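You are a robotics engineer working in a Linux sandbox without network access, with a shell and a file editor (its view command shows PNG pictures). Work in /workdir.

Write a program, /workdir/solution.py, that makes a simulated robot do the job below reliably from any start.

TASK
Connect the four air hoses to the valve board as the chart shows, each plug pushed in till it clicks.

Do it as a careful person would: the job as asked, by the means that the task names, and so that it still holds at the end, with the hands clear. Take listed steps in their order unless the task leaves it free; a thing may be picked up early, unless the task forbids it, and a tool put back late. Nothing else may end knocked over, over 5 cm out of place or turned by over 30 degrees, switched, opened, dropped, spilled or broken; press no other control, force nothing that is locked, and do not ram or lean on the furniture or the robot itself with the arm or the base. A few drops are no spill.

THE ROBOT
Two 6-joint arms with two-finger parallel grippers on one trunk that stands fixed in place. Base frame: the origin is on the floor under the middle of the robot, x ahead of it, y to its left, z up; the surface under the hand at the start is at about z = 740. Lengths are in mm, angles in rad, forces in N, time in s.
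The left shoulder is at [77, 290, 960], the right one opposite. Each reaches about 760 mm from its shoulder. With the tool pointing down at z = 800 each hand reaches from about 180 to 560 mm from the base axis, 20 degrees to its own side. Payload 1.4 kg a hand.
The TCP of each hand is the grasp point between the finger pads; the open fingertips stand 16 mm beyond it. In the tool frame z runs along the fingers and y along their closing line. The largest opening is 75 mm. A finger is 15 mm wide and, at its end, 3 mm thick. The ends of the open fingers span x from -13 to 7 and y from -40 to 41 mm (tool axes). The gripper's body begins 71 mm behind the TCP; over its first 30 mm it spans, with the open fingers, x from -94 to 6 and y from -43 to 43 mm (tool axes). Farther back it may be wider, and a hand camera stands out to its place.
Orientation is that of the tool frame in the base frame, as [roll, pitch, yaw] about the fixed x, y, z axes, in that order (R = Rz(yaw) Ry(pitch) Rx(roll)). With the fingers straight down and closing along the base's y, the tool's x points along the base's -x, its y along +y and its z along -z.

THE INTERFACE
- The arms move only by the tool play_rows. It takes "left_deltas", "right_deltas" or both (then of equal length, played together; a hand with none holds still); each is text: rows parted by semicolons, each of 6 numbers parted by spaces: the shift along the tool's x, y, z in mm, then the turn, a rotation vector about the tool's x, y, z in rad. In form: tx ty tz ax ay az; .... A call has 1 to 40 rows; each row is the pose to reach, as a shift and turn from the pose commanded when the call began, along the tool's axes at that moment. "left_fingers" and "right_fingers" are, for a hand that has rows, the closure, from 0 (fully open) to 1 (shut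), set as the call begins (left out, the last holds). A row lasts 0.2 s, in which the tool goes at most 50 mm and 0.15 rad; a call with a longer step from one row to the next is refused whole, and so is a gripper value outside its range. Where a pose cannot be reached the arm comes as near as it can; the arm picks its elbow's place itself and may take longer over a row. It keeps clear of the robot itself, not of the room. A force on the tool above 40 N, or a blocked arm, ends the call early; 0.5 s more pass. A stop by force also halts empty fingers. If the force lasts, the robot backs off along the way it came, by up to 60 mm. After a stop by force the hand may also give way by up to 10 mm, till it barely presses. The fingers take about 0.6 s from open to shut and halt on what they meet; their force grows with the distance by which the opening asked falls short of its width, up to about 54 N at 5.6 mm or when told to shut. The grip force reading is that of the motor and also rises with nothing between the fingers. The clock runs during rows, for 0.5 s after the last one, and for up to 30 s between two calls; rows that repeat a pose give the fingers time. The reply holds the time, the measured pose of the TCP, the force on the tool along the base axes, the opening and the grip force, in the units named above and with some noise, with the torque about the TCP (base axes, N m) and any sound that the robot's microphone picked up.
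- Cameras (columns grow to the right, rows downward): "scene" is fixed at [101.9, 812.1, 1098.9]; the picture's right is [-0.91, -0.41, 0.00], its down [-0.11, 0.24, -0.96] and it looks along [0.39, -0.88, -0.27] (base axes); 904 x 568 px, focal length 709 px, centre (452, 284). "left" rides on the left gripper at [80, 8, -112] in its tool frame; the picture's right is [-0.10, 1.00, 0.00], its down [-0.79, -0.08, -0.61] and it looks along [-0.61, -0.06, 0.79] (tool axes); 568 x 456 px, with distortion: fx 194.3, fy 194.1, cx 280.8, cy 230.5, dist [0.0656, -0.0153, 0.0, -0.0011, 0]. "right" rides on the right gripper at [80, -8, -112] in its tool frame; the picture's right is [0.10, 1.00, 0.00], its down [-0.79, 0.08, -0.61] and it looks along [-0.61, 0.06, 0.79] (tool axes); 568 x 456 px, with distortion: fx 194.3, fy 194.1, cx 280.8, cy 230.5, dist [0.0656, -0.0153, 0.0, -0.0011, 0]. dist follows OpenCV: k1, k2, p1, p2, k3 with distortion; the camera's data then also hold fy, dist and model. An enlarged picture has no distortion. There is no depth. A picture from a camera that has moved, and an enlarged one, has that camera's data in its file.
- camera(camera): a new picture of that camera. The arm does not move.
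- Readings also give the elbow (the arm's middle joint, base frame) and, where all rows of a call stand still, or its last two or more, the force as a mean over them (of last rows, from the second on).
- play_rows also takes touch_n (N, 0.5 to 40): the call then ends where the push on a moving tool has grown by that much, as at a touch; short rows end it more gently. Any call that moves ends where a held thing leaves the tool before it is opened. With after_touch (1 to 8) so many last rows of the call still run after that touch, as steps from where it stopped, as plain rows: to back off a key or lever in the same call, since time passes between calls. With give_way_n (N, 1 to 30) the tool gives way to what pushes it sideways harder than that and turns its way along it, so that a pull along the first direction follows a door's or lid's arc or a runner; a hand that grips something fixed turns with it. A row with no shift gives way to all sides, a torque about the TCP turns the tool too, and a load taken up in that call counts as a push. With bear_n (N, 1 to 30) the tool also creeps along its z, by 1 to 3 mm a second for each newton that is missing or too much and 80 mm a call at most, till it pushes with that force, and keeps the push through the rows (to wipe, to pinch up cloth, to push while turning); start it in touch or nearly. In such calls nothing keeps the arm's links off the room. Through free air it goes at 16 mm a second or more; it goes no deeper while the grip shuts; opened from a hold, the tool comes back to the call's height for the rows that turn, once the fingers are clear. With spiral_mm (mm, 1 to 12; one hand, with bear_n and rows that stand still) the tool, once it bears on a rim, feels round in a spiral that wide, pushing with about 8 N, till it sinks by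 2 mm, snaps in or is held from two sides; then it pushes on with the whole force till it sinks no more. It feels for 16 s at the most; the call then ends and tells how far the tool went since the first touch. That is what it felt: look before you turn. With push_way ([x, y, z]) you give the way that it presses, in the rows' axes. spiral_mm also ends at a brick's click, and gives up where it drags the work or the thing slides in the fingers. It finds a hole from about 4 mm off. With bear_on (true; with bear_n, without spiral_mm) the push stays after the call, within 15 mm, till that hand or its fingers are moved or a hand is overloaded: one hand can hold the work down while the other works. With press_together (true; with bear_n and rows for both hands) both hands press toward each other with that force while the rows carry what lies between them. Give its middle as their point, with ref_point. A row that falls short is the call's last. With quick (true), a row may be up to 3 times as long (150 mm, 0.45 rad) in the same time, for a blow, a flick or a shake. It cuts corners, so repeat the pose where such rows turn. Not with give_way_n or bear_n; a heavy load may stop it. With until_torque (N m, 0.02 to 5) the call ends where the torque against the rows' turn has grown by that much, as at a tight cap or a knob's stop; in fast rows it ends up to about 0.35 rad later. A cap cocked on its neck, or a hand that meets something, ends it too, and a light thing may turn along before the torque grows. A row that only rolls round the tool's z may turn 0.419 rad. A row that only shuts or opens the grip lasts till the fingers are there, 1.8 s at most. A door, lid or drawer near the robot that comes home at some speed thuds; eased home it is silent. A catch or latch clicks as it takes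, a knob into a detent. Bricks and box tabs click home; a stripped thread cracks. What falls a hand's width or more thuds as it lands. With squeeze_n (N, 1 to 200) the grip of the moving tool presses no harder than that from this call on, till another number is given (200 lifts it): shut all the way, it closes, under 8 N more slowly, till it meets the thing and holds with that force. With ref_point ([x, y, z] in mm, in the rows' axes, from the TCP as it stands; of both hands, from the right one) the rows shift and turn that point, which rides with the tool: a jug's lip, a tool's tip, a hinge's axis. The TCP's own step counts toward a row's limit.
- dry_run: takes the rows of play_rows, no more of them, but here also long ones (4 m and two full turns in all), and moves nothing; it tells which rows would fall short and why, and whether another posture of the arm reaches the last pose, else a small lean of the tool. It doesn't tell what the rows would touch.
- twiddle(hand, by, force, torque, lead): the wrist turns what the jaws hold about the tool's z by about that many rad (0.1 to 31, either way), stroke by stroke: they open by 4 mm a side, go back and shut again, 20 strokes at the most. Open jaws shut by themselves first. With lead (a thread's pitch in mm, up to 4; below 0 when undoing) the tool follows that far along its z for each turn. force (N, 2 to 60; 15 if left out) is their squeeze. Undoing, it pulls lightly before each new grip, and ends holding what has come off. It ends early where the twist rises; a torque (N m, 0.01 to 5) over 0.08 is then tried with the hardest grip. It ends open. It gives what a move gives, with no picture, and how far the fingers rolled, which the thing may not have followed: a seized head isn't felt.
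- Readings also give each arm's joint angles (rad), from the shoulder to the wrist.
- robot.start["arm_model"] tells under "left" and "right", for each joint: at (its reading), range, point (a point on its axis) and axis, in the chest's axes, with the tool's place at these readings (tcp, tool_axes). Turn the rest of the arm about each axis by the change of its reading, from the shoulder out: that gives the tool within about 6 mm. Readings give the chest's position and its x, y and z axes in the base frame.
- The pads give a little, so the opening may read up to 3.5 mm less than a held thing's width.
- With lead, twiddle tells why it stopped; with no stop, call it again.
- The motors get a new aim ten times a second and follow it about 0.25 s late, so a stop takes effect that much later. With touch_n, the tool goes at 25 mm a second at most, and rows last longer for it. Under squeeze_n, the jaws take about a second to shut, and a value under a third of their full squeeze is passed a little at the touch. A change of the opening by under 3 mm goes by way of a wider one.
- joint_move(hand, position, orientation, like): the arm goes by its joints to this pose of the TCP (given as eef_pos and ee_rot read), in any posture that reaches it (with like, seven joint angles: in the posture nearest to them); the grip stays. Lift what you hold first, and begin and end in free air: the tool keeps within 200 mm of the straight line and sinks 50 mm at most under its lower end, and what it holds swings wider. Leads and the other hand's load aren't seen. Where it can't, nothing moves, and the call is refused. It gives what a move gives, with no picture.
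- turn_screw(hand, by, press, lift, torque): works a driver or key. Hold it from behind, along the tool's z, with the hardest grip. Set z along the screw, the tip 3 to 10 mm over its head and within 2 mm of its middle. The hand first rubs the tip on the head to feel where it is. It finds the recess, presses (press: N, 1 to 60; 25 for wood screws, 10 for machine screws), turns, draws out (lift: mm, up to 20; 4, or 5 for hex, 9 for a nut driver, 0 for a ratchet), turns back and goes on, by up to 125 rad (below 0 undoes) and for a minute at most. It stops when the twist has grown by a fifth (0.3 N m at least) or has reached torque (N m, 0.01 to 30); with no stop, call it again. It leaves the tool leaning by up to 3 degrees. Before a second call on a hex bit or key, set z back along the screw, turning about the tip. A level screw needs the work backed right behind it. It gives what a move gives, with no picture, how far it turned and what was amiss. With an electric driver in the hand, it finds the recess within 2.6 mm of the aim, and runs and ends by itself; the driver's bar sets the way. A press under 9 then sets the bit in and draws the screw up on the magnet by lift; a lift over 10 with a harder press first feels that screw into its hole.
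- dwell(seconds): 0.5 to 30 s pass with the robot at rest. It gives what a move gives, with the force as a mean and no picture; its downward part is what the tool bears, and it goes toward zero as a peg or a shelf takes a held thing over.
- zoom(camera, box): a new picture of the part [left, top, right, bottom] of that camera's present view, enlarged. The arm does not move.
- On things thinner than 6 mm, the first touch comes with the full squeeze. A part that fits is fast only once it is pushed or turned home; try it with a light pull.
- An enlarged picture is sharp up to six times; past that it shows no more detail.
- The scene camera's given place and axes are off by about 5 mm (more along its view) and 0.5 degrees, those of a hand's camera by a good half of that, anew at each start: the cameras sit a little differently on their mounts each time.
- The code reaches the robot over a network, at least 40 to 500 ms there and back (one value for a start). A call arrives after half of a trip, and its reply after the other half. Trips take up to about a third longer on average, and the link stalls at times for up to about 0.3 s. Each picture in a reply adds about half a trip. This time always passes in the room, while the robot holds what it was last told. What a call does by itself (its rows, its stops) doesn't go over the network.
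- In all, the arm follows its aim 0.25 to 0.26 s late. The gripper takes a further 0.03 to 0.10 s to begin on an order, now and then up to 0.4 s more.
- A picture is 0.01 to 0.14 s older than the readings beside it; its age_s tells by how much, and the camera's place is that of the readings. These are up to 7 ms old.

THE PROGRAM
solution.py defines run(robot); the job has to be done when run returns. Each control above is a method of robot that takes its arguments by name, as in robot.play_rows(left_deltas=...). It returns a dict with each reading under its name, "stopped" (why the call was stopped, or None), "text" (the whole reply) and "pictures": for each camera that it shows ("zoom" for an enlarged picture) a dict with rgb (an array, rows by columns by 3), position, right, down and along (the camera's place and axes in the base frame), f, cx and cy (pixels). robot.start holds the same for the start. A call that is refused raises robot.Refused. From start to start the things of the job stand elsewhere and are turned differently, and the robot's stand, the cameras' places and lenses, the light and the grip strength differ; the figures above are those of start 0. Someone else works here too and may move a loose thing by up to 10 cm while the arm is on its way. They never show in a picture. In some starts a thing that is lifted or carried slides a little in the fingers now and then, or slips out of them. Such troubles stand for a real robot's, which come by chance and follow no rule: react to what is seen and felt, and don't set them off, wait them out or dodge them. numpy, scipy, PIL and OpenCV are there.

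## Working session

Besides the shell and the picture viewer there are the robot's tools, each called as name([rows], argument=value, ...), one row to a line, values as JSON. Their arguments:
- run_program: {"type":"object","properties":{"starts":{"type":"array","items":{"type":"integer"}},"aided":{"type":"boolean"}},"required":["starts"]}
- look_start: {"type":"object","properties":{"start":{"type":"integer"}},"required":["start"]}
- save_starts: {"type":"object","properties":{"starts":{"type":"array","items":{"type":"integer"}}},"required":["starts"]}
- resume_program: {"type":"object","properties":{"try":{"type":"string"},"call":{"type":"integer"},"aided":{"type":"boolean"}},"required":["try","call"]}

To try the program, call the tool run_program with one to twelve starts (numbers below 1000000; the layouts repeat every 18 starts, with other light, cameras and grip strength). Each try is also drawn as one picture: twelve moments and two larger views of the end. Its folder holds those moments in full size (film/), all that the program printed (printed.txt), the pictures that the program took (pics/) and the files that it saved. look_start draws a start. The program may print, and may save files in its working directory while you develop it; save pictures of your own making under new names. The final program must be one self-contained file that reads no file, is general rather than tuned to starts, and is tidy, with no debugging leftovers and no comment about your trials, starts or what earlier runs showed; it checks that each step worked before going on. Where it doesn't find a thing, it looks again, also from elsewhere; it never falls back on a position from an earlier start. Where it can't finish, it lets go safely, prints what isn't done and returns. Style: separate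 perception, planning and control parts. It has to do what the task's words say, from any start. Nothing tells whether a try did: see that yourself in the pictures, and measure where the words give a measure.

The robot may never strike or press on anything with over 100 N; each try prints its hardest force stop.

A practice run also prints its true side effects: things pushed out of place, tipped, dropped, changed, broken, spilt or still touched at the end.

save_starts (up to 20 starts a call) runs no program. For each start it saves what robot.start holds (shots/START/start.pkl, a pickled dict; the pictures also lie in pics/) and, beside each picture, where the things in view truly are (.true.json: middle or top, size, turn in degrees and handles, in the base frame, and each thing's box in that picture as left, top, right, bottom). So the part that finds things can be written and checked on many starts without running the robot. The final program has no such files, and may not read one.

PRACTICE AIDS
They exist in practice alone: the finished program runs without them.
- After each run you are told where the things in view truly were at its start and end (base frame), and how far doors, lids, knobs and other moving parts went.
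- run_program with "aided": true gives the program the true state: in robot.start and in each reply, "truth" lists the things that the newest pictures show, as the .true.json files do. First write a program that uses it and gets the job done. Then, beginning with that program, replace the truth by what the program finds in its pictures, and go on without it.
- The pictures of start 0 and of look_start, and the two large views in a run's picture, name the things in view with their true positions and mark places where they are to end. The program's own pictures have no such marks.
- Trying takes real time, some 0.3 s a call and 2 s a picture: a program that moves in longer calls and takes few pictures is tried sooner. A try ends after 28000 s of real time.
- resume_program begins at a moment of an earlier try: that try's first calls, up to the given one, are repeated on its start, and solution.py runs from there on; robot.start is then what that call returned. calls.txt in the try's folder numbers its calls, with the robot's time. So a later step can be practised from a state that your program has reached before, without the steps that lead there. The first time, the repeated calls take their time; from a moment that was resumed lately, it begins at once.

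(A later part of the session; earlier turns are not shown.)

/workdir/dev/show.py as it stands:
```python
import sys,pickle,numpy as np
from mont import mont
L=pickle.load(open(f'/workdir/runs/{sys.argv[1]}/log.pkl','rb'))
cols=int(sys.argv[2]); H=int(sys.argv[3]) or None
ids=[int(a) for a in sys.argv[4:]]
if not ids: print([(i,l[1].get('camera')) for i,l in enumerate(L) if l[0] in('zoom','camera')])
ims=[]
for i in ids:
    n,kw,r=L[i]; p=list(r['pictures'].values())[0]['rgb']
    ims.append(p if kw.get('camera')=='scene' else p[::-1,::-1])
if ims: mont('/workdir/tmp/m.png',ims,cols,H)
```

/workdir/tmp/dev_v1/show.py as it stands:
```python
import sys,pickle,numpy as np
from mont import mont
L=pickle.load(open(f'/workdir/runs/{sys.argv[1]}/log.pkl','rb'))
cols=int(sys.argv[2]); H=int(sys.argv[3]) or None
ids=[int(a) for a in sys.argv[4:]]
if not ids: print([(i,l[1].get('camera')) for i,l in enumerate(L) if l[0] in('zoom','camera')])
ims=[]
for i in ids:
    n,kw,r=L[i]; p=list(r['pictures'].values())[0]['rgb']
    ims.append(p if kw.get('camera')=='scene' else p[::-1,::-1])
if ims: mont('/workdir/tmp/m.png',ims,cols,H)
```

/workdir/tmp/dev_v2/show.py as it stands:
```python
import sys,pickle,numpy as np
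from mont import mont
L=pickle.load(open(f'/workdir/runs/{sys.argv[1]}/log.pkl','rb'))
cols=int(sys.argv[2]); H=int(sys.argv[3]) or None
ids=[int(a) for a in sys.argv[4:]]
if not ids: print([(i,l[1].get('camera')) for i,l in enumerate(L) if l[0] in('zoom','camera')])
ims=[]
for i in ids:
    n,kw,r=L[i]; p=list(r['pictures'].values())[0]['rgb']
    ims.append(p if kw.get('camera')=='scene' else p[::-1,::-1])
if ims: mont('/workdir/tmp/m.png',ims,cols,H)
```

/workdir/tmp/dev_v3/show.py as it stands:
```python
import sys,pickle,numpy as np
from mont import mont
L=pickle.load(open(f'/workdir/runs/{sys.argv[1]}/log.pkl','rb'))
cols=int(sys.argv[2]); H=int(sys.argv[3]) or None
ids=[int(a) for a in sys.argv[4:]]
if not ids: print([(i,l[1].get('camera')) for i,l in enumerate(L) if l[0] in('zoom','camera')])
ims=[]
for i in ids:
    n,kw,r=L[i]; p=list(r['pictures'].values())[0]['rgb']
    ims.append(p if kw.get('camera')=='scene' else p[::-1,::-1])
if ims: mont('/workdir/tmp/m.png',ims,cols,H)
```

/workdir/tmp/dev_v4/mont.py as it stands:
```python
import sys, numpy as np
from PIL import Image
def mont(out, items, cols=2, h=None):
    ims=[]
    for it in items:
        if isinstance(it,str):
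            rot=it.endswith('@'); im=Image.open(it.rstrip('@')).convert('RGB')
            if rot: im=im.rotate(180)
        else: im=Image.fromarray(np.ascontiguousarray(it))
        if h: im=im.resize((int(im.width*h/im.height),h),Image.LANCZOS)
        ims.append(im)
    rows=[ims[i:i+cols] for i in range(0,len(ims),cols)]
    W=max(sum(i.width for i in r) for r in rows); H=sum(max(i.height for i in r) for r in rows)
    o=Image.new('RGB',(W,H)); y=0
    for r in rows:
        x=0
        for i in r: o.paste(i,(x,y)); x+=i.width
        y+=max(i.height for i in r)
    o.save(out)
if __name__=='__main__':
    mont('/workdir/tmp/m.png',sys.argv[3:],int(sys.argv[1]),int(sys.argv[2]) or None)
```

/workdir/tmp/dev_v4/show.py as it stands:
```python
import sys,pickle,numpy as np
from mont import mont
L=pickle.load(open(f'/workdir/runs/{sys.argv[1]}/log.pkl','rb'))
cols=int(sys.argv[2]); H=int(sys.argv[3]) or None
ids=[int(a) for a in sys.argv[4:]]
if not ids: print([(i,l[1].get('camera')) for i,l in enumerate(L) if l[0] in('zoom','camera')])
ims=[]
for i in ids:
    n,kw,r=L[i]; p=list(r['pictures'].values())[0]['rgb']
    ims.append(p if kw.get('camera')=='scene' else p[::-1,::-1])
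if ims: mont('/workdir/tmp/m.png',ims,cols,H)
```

```bash
cd /workdir/dev; cat g_plan.py
```

```text
# ======================================================================================================
# Planning: grips
# ======================================================================================================
@dataclass
class Grip:
    """A way to take a lying plug or stretch: the tool's pose in that part's level frame, and the way in."""
    kind: type
    lean: float
    roll: float
    skew: float
    gap: float
    tool: Pose
    up: np.ndarray
    cost: float

    @property
    def turned_back(self):
        return abs(self.skew) > np.pi / 2

    def straightened(self):
        return make_grip(self.kind, np.degrees(self.lean), 0, 180 * self.turned_back)


LEANS, PLAYS = (38, 33, 43), (9.5, 5.0)
HOVER = 70.0


def make_grip(kind, lean, roll=0, skew=0, play=PLAYS[0], cost=0.0):
    """Angles in degrees: fingers leaning along the part, tipped to its side, and askew to it (shutting turns it)."""
    askew = abs((skew + 90) % 180 - 90)
    cost += (roll / 15) ** 2 + (askew / 17) ** 2 + (PLAYS[0] - play) / 3
    lean, roll, skew, askew = np.radians([lean, roll, skew, askew])
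    gap = 2 * kind.radius / np.cos(askew) + 19 * np.tan(askew) + play
    depth = (kind.height - (gap / 2 + 1) * abs(np.sin(roll))) / np.cos(roll)
    tipped = Pose(np.zeros(3), turn([0, 0, skew]) @ turn([roll, 0, 0]))
    upright = tool_pose([-2.5, 0, -depth], 0, lean)
    return Grip(kind, lean, roll, skew, gap, tipped @ upright.moved(-upright.R @ FINGER_TIP), tipped.R[:, 2], cost)


PLUGGING_GRIPS = [make_grip(Plug, lean, *rest, cost=((lean - LEANS[0]) / 10) ** 2) for lean, *rest in
                  itertools.product(LEANS, (0, 8, -8, 16, -16), (0, 8, -8, 16, -16, 24, -24), PLAYS)]


@functools.lru_cache(maxsize=None)
def laying_grips(kind, turned_back):
    rolls = (0, 10, -10, 18, -18) if kind is Plug else (0, 9, -9)
    return [make_grip(kind, lean, roll, 180 * turned_back + skew, play, abs(lean - 15) / 40)
            for lean, roll, skew, play in itertools.product((0, 15, 28), rolls, (0, 15, -15), PLAYS)]


def hand_points(gap):
    """Points on the outside of the fingers, the gripper's body and the camera, in the tool's frame."""
    front, thickness, z = np.linspace(FINGER_ROOT, FINGER_END, 18).T
    fingers = [np.c_[x, side * (gap / 2 + thickness), z] for x in np.linspace(front, FINGER_TIP[0], 3) for side in (-1, 1)]
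    body = list(itertools.product(np.linspace(-94, 6, 6), (-43, 43), (-74, -101)))
    camera = CAMERA_MIDDLE + CAMERA_HALF * np.array(list(itertools.product((-1, 0, 1), repeat=3)))
    return np.concatenate([*fingers, body, camera])


def fixtures(seated):
    """Boxes, as lowest and highest corner, round the board, what stands beside and behind it, and seated plugs."""
    boxes = [((0, -PLATE_HALF, -50), (70, PLATE_HALF, BLOCK_TOP)), ((10, -92, -50), (70, 92, 102)),
             ((PLATE_FRONT, -PLATE_HALF - 8, -50), (80, PLATE_HALF + 8, PLATE_TOP)),
             ((-190, -700, -50), (0, -298, 28)), ((-5, -700, -50), (200, -250, 55)),
             ((55, -700, -50), (300, 700, 120)), ((85, -700, -50), (300, 700, 300))]
    boxes += [((-40, PORT_Y[port] - 9, PORT_Z - 9), (0, PORT_Y[port] + 9, PORT_Z + 9)) for port in seated]
    return np.array(boxes, float)


def clearance(points, boxes):
    """The least distance from each set of points to the boxes; below zero inside one."""
    beyond = np.maximum(boxes[:, 0] - points[..., None, :], points[..., None, :] - boxes[:, 1])
    gaps = np.linalg.norm(np.maximum(beyond, 0), axis=-1) + np.minimum(beyond.max(-1), 0)
    return gaps.min((-1, -2))


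def overhang(points):
    """How far points lie in the strip along the table's edges from which a nudge could push a plug off."""
    return np.maximum(np.maximum(TABLE_FRONT + 22 - points[..., 0], points[..., 1] - TABLE_LEFT + 32), 0)


def finger_room(grip):
    """Points of the room that the fingers pass on their way down and in, in the part's level frame."""
    across = np.linspace(grip.kind.radius + 2.5, grip.gap / 2 + 3, 4)
    heights = np.array([2, 9, 17, 27, 39]) - grip.kind.height
    points = np.array(list(itertools.product((-9, -4, 1, 6, 11), np.r_[across, -across], heights)))
    return points @ turn([0, 0, grip.skew]).T + np.outer(points[:, 2], [*grip.up[:2], 0])


def pinch_risk(part, grips, other):
    """The risk, from 0 to 1, that each grip of a part takes a hose along or lands on a plug, which is half as bad."""
    line = (part.pose.levelled().inverse() @ other.pose)(np.outer(np.linspace(*other.extent, 15), [1, 0, 0]))
    skews, gaps = np.array([(grip.skew, grip.gap) for grip in grips]).T[..., None]
    spots = (line @ [1, 1j, 0]) * np.exp(-1j * skews)
    abreast = np.abs(spots.real - 1) < 7 + 1.1 * other.radius
    inside = np.clip((gaps / 2 + 2.25 + other.radius - np.abs(spots.imag)) / 3, 0, 1)
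    return (abreast * inside).max(1) / (2 if isinstance(other, Plug) else 1)


# ======================================================================================================
# Planning: the next step
# ======================================================================================================
# Where a hose's left plug is laid while the hose waits and when its turn has come; the least y for its right plug then.
WAITING_Y, READY_Y, FREE_Y = 255.0, 310.0, -45.0
OPEN_SPOTS = ((-120.0, 30.0), (-170.0, -50.0), (-170.0, 110.0))
# Costs: of a grip that pinches a second thing, of a step that only prepares another, and of a hose out of its turn.
PINCHING, DETOUR, OUT_OF_TURN = 20.0, 8.0, 14.0


@dataclass
class Step:
    """Take a plug or a stretch with an arm, and either push it into a port or lay it down at a better place."""
    arm: object
    part: object
    grip: Grip
    cost: float
    port: int = None
    place: Pose = None

    @property
    def grips(self):
        return PLUGGING_GRIPS if self.place is None else laying_grips(self.grip.kind, self.grip.turned_back)

    def tool(self, height):
        """The tool's pose on its way to the grip, `height` short of it."""
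        level = self.part.pose.levelled()
        return (level @ self.grip.tool).moved(level.R @ self.grip.up * height)


def cheapest(steps):
    return min((step for step in steps if step is not None and np.isfinite(step.cost)), key=lambda step: step.cost,
               default=None)


def dearer(steps, extra):
    return [replace(step, cost=step.cost + extra) for step in steps]


@dataclass
class Hose:
    """The loose plugs of one colour and points along its hose, both from right to left."""
    colour: str
    plugs: list
    points: np.ndarray

    def x_at(self, y):
        return np.interp(y, self.points[:, 1], self.points[:, 0])

    def falls_short(self, goal):
        """Whether the hose has to be drawn to the left, and its left plug lies well short of the y `goal`."""
        return len(self.plugs) == 2 and self.plugs[0].pose.p[1] < FREE_Y and self.plugs[1].pose.p[1] < goal - 25


class Planner:
    """Chooses the next step from what lies where, what each arm can reach and what has failed so far.

    A finished hose stands out from the board as a loop, under which no plug can be taken.  So the hoses are
    finished one by one, the narrow loops first and from right to left.  Those that have to wait are drawn to the
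    left till one plug lies beside all loops, and in their turn till the other lies between the two sides' loops.
    """

    def __init__(self, arms, chart):
        self.arms, self.chart = arms, chart
        self.seated, self.failures, self.moves = set(), [], []
        self.middle = {arm.hand: arm.model.solve(tool_pose([-110, 40 * arm.side, 40], 0, 0.5), arm.chain.zero)[0]
                       for arm in arms}
        self.pushers = {(arm.hand, port) for arm in arms for port in range(len(PORT_Y)) if self.can_push(arm, port)}
        self.first = min(COLOURS, key=lambda colour: (np.ptp(self.ports(colour)), PORT_Y[self.ports(colour)[0]]))

    def ports(self, colour):
        return [port for port, wanted in enumerate(self.chart) if wanted == colour]

    def open_ports(self, colour):
        return [port for port in self.ports(colour) if port not in self.seated]

    def seated_ports(self, colour):
        return [port for port in self.ports(colour) if port in self.seated]

    def loops(self):
        """The lowest and highest y of each finished hose."""
        return [np.sort(PORT_Y[self.ports(colour)]) for colour in COLOURS if not self.open_ports(colour)]

    def covered(self, points, margin):
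        """Which points lie under a loop, or within `margin` of its sides."""
        x, y = points[..., 0], points[..., 1]
        return np.any([(low - margin < y) & (y < high + margin) for low, high in self.loops()], 0) & (x > -LOOP_REACH - 20)

    def passed_loops(self, y, port):
        """The loops that a hose lies under, and that its plug has to pass on the way from `y` to a port."""
        ends = PORT_Y[[port, *self.seated_ports(self.chart[port])]]
        return [loop for loop in self.loops() if all((leg - y) * (leg - end) < 0 for leg in loop for end in ends)]

    # What an arm can do
    def reaches(self, arm, poses, margin=0.05):
        q, miss = arm.model.solve(poses, self.middle[arm.hand], margin)
        camera = (arm.chain.tool(q) @ Pose(CAMERA_MIDDLE, np.eye(3))).p
        return (miss < 1) & ((camera[..., 0] > STAND_FRONT) | (camera[..., 2] > STAND_TOP))

    def can_push(self, arm, port):
        poses = [plug_at_port(port, SEATED_DEPTH + 25) @ make_grip(Plug, lean).tool for lean in LEANS]
        return PORT_Y[port] * arm.side > -100 and self.reaches(arm, stack(poses)).all()

    def pushing_arms(self, colour):
        return [arm for arm in self.arms if any((arm.hand, port) in self.pushers for port in self.open_ports(colour))]

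    def grip_costs(self, arm, part, grips, table=None):
        """What speaks against each grip: awkward angles, a narrow pass by the board, and things under the fingers."""
        level = part.pose.levelled()
        tools = level @ stack([grip.tool for grip in grips])
        ups = np.array([grip.up for grip in grips]) @ level.R.T
        hands = np.array([tools[i](hand_points(grip.gap)) for i, grip in enumerate(grips)])
        room = np.min([clearance(hands + height * ups[:, None], fixtures(self.seated))
                       for height in np.linspace(0, HOVER, 4)], 0)
        costs = np.array([grip.cost for grip in grips]) + (np.clip(8 - room, 0, None) / 4) ** 2
        usable = np.flatnonzero(room > 0)
        for height, margin in ((0, 0.05), (HOVER, 0.035)):
            if len(usable):
                usable = usable[self.reaches(arm, tools.moved(height * ups)[usable], margin)]
        if table is not None and len(usable):
            points = level(np.array([finger_room(grips[i]) for i in usable]))
            costs[usable] += 2.5 * np.sqrt(table.cluttered(points, part).sum(1) / 4)
            costs += PINCHING * np.max([pinch_risk(part, grips, other) for other in table.neighbours(part)] or [0], 0)
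        return np.where(np.isin(np.arange(len(grips)), usable), costs, np.inf)

    def best_grip(self, arm, part, grips, table=None):
        costs = self.grip_costs(arm, part, grips, table)
        for step in self.failures:
            if step.arm is arm and step.part.colour == part.colour and distance(step.part, part) < 25:
                costs += [1.2 + (grip is step.grip) for grip in grips]
        return grips[costs.argmin()], costs.min()

    def looking_gap(self, step, height, most):
        """How wide the fingers may open, `height` short of a grip, to let the camera see between them."""
        roomy = [gap for gap in np.linspace(step.grip.gap, most, 5)
                 if clearance(step.tool(height)(hand_points(gap)), fixtures(self.seated)) > 7]
        return max(roomy, default=step.grip.gap)

    # Plugging in
    def first_end_cost(self, plug, port, hose):
        """What speaks against beginning a hose with this plug and port: mostly, where its other plug will get to."""
        if self.seated_ports(hose.colour):
            return 0.0
        if len(hose.plugs) < 2:
            return 4.0
        from_left = plug is hose.plugs[-1]
        way = hose.plugs[0 if from_left else -1].pose.p - port_point(port)
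        span = np.hypot(*way[:2])
        covered = self.covered(port_point(port) + way * min(HOSE_SPAN / span, 1), 45)
        crossed = from_left != (port == self.ports(hose.colour)[0])
        passing = bool(self.passed_loops(plug.pose.p[1], port))
        return max(HOSE_SLACK - span, 0) / 25 + 6.0 * (covered + passing) + 2.5 * crossed + 2.0 * from_left

    def plugging_steps(self, hose, table):
        for plug, arm in itertools.product(hose.plugs, self.pushing_arms(hose.colour)):
            grip, cost = self.best_grip(arm, plug, PLUGGING_GRIPS, table)
            for port in self.open_ports(hose.colour):
                if (arm.hand, port) in self.pushers:
                    yield Step(arm, plug, grip, cost + self.first_end_cost(plug, port, hose), port=port)

    def way_to(self, port, plug):
        """Poses that take a lifted plug before its port, and its hose round the tips of loops that it lies under."""
        y, way = plug.p[1], [plug.moved([min(-70 - plug.p[0], 0), 0, 0])]
        passed = self.passed_loops(y, port)
        if passed:
            side, legs = np.sign(y - PORT_Y[port]), np.ravel(passed)
            near, far = legs[np.argmax(legs * side)], legs[np.argmin(legs * side)]
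            way += [flat_pose(-LOOP_REACH, near + 20 * side, 80, 0.55 * side),
                    flat_pose(-LOOP_REACH, far - 70 * side, 90, 0.2 * side)]
        return way + [plug_at_port(port, -45).moved([0, 0, 30])]

    # Moving things on the table
    def edge_risks(self, part, places, table):
        """How near to an edge each place brings the part's own plug, and those of loose hoses that may be dragged."""
        shifts, touching = places.p - part.pose.p, table.touching(part.colour)
        risks = [overhang(places.p)]
        for plug in table.plugs:
            if plug.colour == part.colour and distance(plug, part) < HOSE_LENGTH / 2:
                risks.append(overhang(plug.pose.p + shifts))
            elif plug.colour in touching and not self.seated_ports(plug.colour):
                risks.append(overhang(plug.pose.p + shifts * [0, 1, 0]) - overhang(plug.pose.p))
        return np.max(risks, 0) / 1.5

    def carrying_steps(self, part, places, drawbacks, table):
        drawbacks = drawbacks + self.edge_risks(part, places, table)
        for arm, turned_back in itertools.product(self.arms, (False, True)):
            grip, cost = self.best_grip(arm, part, laying_grips(type(part), turned_back), table)
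            if np.isfinite(cost):
                total = np.where(self.reaches(arm, places @ grip.straightened().tool), cost + drawbacks, np.inf)
                yield Step(arm, part, grip, total.min(), place=places[total.argmin()])

    def moving_steps(self, part, places, drawbacks, table):
        """Steps that bring a part to one of the places; where it is hard to take, its hose is taken near it."""
        if not len(drawbacks):
            return []
        steps = list(self.carrying_steps(part, places, drawbacks, table))
        if all(step.cost > min(drawbacks) + 2.5 for step in steps):
            near = [other for other in table.stretches if other.colour == part.colour and 30 < distance(other, part) < 115]
            for stretch in near[::2]:
                with_part = places @ (part.pose.levelled().inverse() @ stretch.pose)
                steps += self.carrying_steps(stretch, with_part, drawbacks + 1.0 + distance(stretch, part) / 45, table)
        return dearer(steps, 0.8 * self.moves.count(part.colour))

    def handy_places(self, plug, table):
        """Places from which a plug could be taken to its port with ease, and what speaks against each."""
        places = stack([flat_pose(x, y, HEX_FLAT, plug.pose.heading + swing) for x, y, swing in itertools.product(
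            (-80, -110, -140, -170), np.arange(-240, 281, 40), np.radians(np.arange(-75, 76, 25)))])
        shift, swing = places.p - plug.pose.p, np.abs(wrap(places.heading - plug.pose.heading))
        plain = places @ make_grip(Plug, LEANS[0]).tool
        handy = np.any([self.reaches(arm, plain, 0.3) for arm in self.pushing_arms(plug.colour)], 0)
        handy &= np.linalg.norm(shift, axis=1) + 60 * swing > 40
        for port in self.seated_ports(plug.colour):
            handy &= np.linalg.norm(places.p - port_point(port), axis=1) < HOSE_SPAN
        around = np.array(list(itertools.product(np.arange(-14, 30, 4), np.arange(-20, 21, 4), (-5, 10, 25))), float)
        points = places.p[:, None] + around @ np.swapaxes(places.R, 1, 2)
        clutter = table.cluttered(points, plug).sum(1)
        backward = np.clip(-shift @ plug.pose.R[:, 0], 0, None)
        drawbacks = (np.sqrt(clutter / 4) + 3.0 * self.covered(places.p, 25) + np.linalg.norm(shift, axis=1) / 120 +
                     backward / 150 + 0.7 * swing)
        return places[handy], drawbacks[handy]

    def clearing_steps(self, plug, table):
        """Steps that take a loose hose or plug, which lies against this plug, a little to the side."""
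        level, plain = plug.pose.levelled(), [make_grip(Plug, LEANS[0])]
        against = [other for other in table.neighbours(plug)
                   if self.open_ports(other.colour) and pinch_risk(plug, plain, other)[0] > 0.2]
        if not against:
            return []
        other = min(against, key=functools.partial(distance, plug))
        aside, along = np.copysign(38, level.inverse()(other.pose.p)[1]), np.array([0.0, -25.0, 25.0])
        places = stack([other.pose.levelled().moved(level.R @ [shift, aside, 0]) for shift in along])
        free = (places.p[:, 0] < -25) & (overhang(places.p) == 0)
        return self.moving_steps(other, places[free], np.abs(along[free]) / 50, table)

    def easing_steps(self, plug, table):
        """Steps after which a plug that is hard to take will be easier to."""
        unhindered = min(self.best_grip(arm, plug, PLUGGING_GRIPS)[1] for arm in self.pushing_arms(plug.colour))
        return (self.moving_steps(plug, *self.handy_places(plug, table), table) +
                dearer(self.clearing_steps(plug, table), min(unhindered, 5.0)))

    def drawing_places(self, hose, others, goal):
        """Places for a hose's left plug up to `goal`, and what speaks against each: other hoses, and falling short."""
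        start = hose.plugs[1].pose.p
        x, y = np.array(list(itertools.product(np.arange(-190.0, -59.0, 10.0), np.arange(goal, start[1] + 20, -25.0)))).T
        drawbacks = np.abs(x - start[0]) / 100
        for other in others:
            apart = (x - other.x_at(y)) * np.copysign(1, start[0] - other.x_at(start[1]))
            drawbacks += np.clip(45 - np.abs(apart), 0, None) ** 2 / 500 + 3.5 * (apart < 0)
        places = stack([flat_pose(*spot, HEX_FLAT, np.pi / 2) for spot in zip(x, y)])
        return places, drawbacks - drawbacks.min() + np.sqrt((goal - y) / 12)

    def drawing_delay(self, hose, goal, table):
        """How well a draw can wait.  It comes before the first hose only if it frees that one."""
        length, touching = goal - hose.plugs[1].pose.p[1], table.touching(hose.colour)
        if any(len(self.seated_ports(colour)) == 1 for colour in COLOURS):
            return 8.0
        if not self.open_ports(self.first):
            return -6.0 - length / 150  # the longest way first, while the others have room to be dragged along
        if self.first not in touching:
            return 12.0
        swept = (length / 100) ** 2 + 2.5 * (len(touching) - 1)
        return -12.0 if table.lies_on(hose.colour, self.first) else swept - 6.0

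    def drawing_steps(self, hoses, table):
        """Steps that draw a hose to the left; all the way only the next one, once no other draw could drag it on."""
        waiting = [hose for hose in hoses if hose.colour != self.first]
        behind = {hose.colour for hose in waiting if hose.falls_short(WAITING_Y)}
        for rank, hose in enumerate(waiting):
            goal = WAITING_Y if rank or behind & table.touching(hose.colour) else READY_Y
            if hose.falls_short(goal) and self.moves.count(hose.colour) < 8:
                places, drawbacks = self.drawing_places(hose, [other for other in hoses if other is not hose], goal)
                delay = self.drawing_delay(hose, goal, table)
                yield from self.moving_steps(hose.plugs[1], places, drawbacks + delay, table)
                yield from dearer(self.clearing_steps(hose.plugs[1], table), DETOUR + delay)

    def saving_steps(self, hoses, table):
        """Steps that take a loose hose's plug away from the table's edge; sooner if another draw may drag it on."""
        to_draw = {hose.colour for hose in hoses if hose.colour != self.first and hose.falls_short(READY_Y)}
        for plug in table.plugs:
            if self.seated_ports(plug.colour) or self.moves.count(plug.colour) > 9:
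                continue
            x, y, _ = plug.pose.p
            spare = 25.0 * bool(to_draw & table.touching(plug.colour))
            if overhang(plug.pose.p + [0, spare, 0]) > 6:
                place = flat_pose(max(x, TABLE_FRONT + 40), min(y, READY_Y - 10 - spare), HEX_FLAT, plug.pose.heading)
                yield from self.moving_steps(plug, stack([place]), np.array([-14.0]), table)

    def fetching_steps(self, colour, table):
        """Steps that pull in the far end of a hose whose plug isn't to be seen; urgent if the hose could fall."""
        plugs = [plug for plug in table.plugs if plug.colour == colour]
        stretches = [stretch for stretch in table.stretches if stretch.colour == colour]
        if len(plugs) == len(self.open_ports(colour)) or not stretches:
            return []
        spot = np.array([*OPEN_SPOTS[self.moves.count(colour) % len(OPEN_SPOTS)], HOSE_RADIUS])
        anchor = [*(plug.pose.p for plug in plugs), *map(port_point, self.seated_ports(colour)), spot][0]
        stretches.sort(key=lambda stretch: -np.linalg.norm(stretch.pose.p - anchor))
        seen = (stretches[0].pose.p - anchor) * [1, 1, 0]
        unseen = np.clip(HOSE_LENGTH - np.linalg.norm(seen), 0, 150)
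        falling = not self.seated_ports(colour) and overhang(anchor + seen + unseen * unit(seen)) > 15
        part = [*plugs, stretches[min(4, len(stretches) - 1)]][0]
        pull = -(unseen + 50) * unit(seen) if plugs else 130 * unit(spot - part.pose.p)
        ends = np.clip((part.pose.p + np.outer([1.0, 0.8, 0.6], pull))[:, :2], [-190, -230], [-55, READY_Y])
        places = stack([flat_pose(*end, part.height, part.pose.heading) for end in ends])
        useful = np.linalg.norm(places.p - part.pose.p, axis=1) > 25
        return self.moving_steps(part, places[useful], np.arange(3.0)[useful] - (PINCHING + 8) * falling, table)

    # The choice
    def hoses(self, table):
        """The unfinished hoses in the order in which they are to be connected."""
        def turn_to_come(hose):
            ports = self.ports(hose.colour)
            narrow = np.ptp(ports) == 1
            return len(self.open_ports(hose.colour)), not narrow, PORT_Y[ports[0]] if narrow else -hose.x_at(FREE_Y)

        plugs = sorted(table.plugs, key=lambda plug: plug.pose.p[1])
        hoses = [Hose(colour, [plug for plug in plugs if plug.colour == colour], table.line(colour)) for colour in COLOURS]
        return sorted((hose for hose in hoses if hose.plugs), key=turn_to_come)

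    def next_step(self, table):
        hoses = self.hoses(table)
        best = cheapest([*self.saving_steps(hoses, table), *self.drawing_steps(hoses, table),
                         *(step for colour in COLOURS for step in self.fetching_steps(colour, table))])
        for rank, hose in enumerate(hoses):
            if best is not None and best.cost < OUT_OF_TURN * rank:
                break
            steps = list(self.plugging_steps(hose, table))
            if all(step.cost > DETOUR for step in steps):
                for plug in hose.plugs:
                    outlook = min(self.first_end_cost(plug, port, hose) for port in self.open_ports(hose.colour))
                    steps += dearer(self.easing_steps(plug, table), DETOUR + outlook)
            best = cheapest([best, *dearer(steps, OUT_OF_TURN * rank)])
        return best
```

```bash
cd /workdir/dev; python3 show.py 026_start78 3 420 289 291 295 297 310 328
```

```text
(no output)
```

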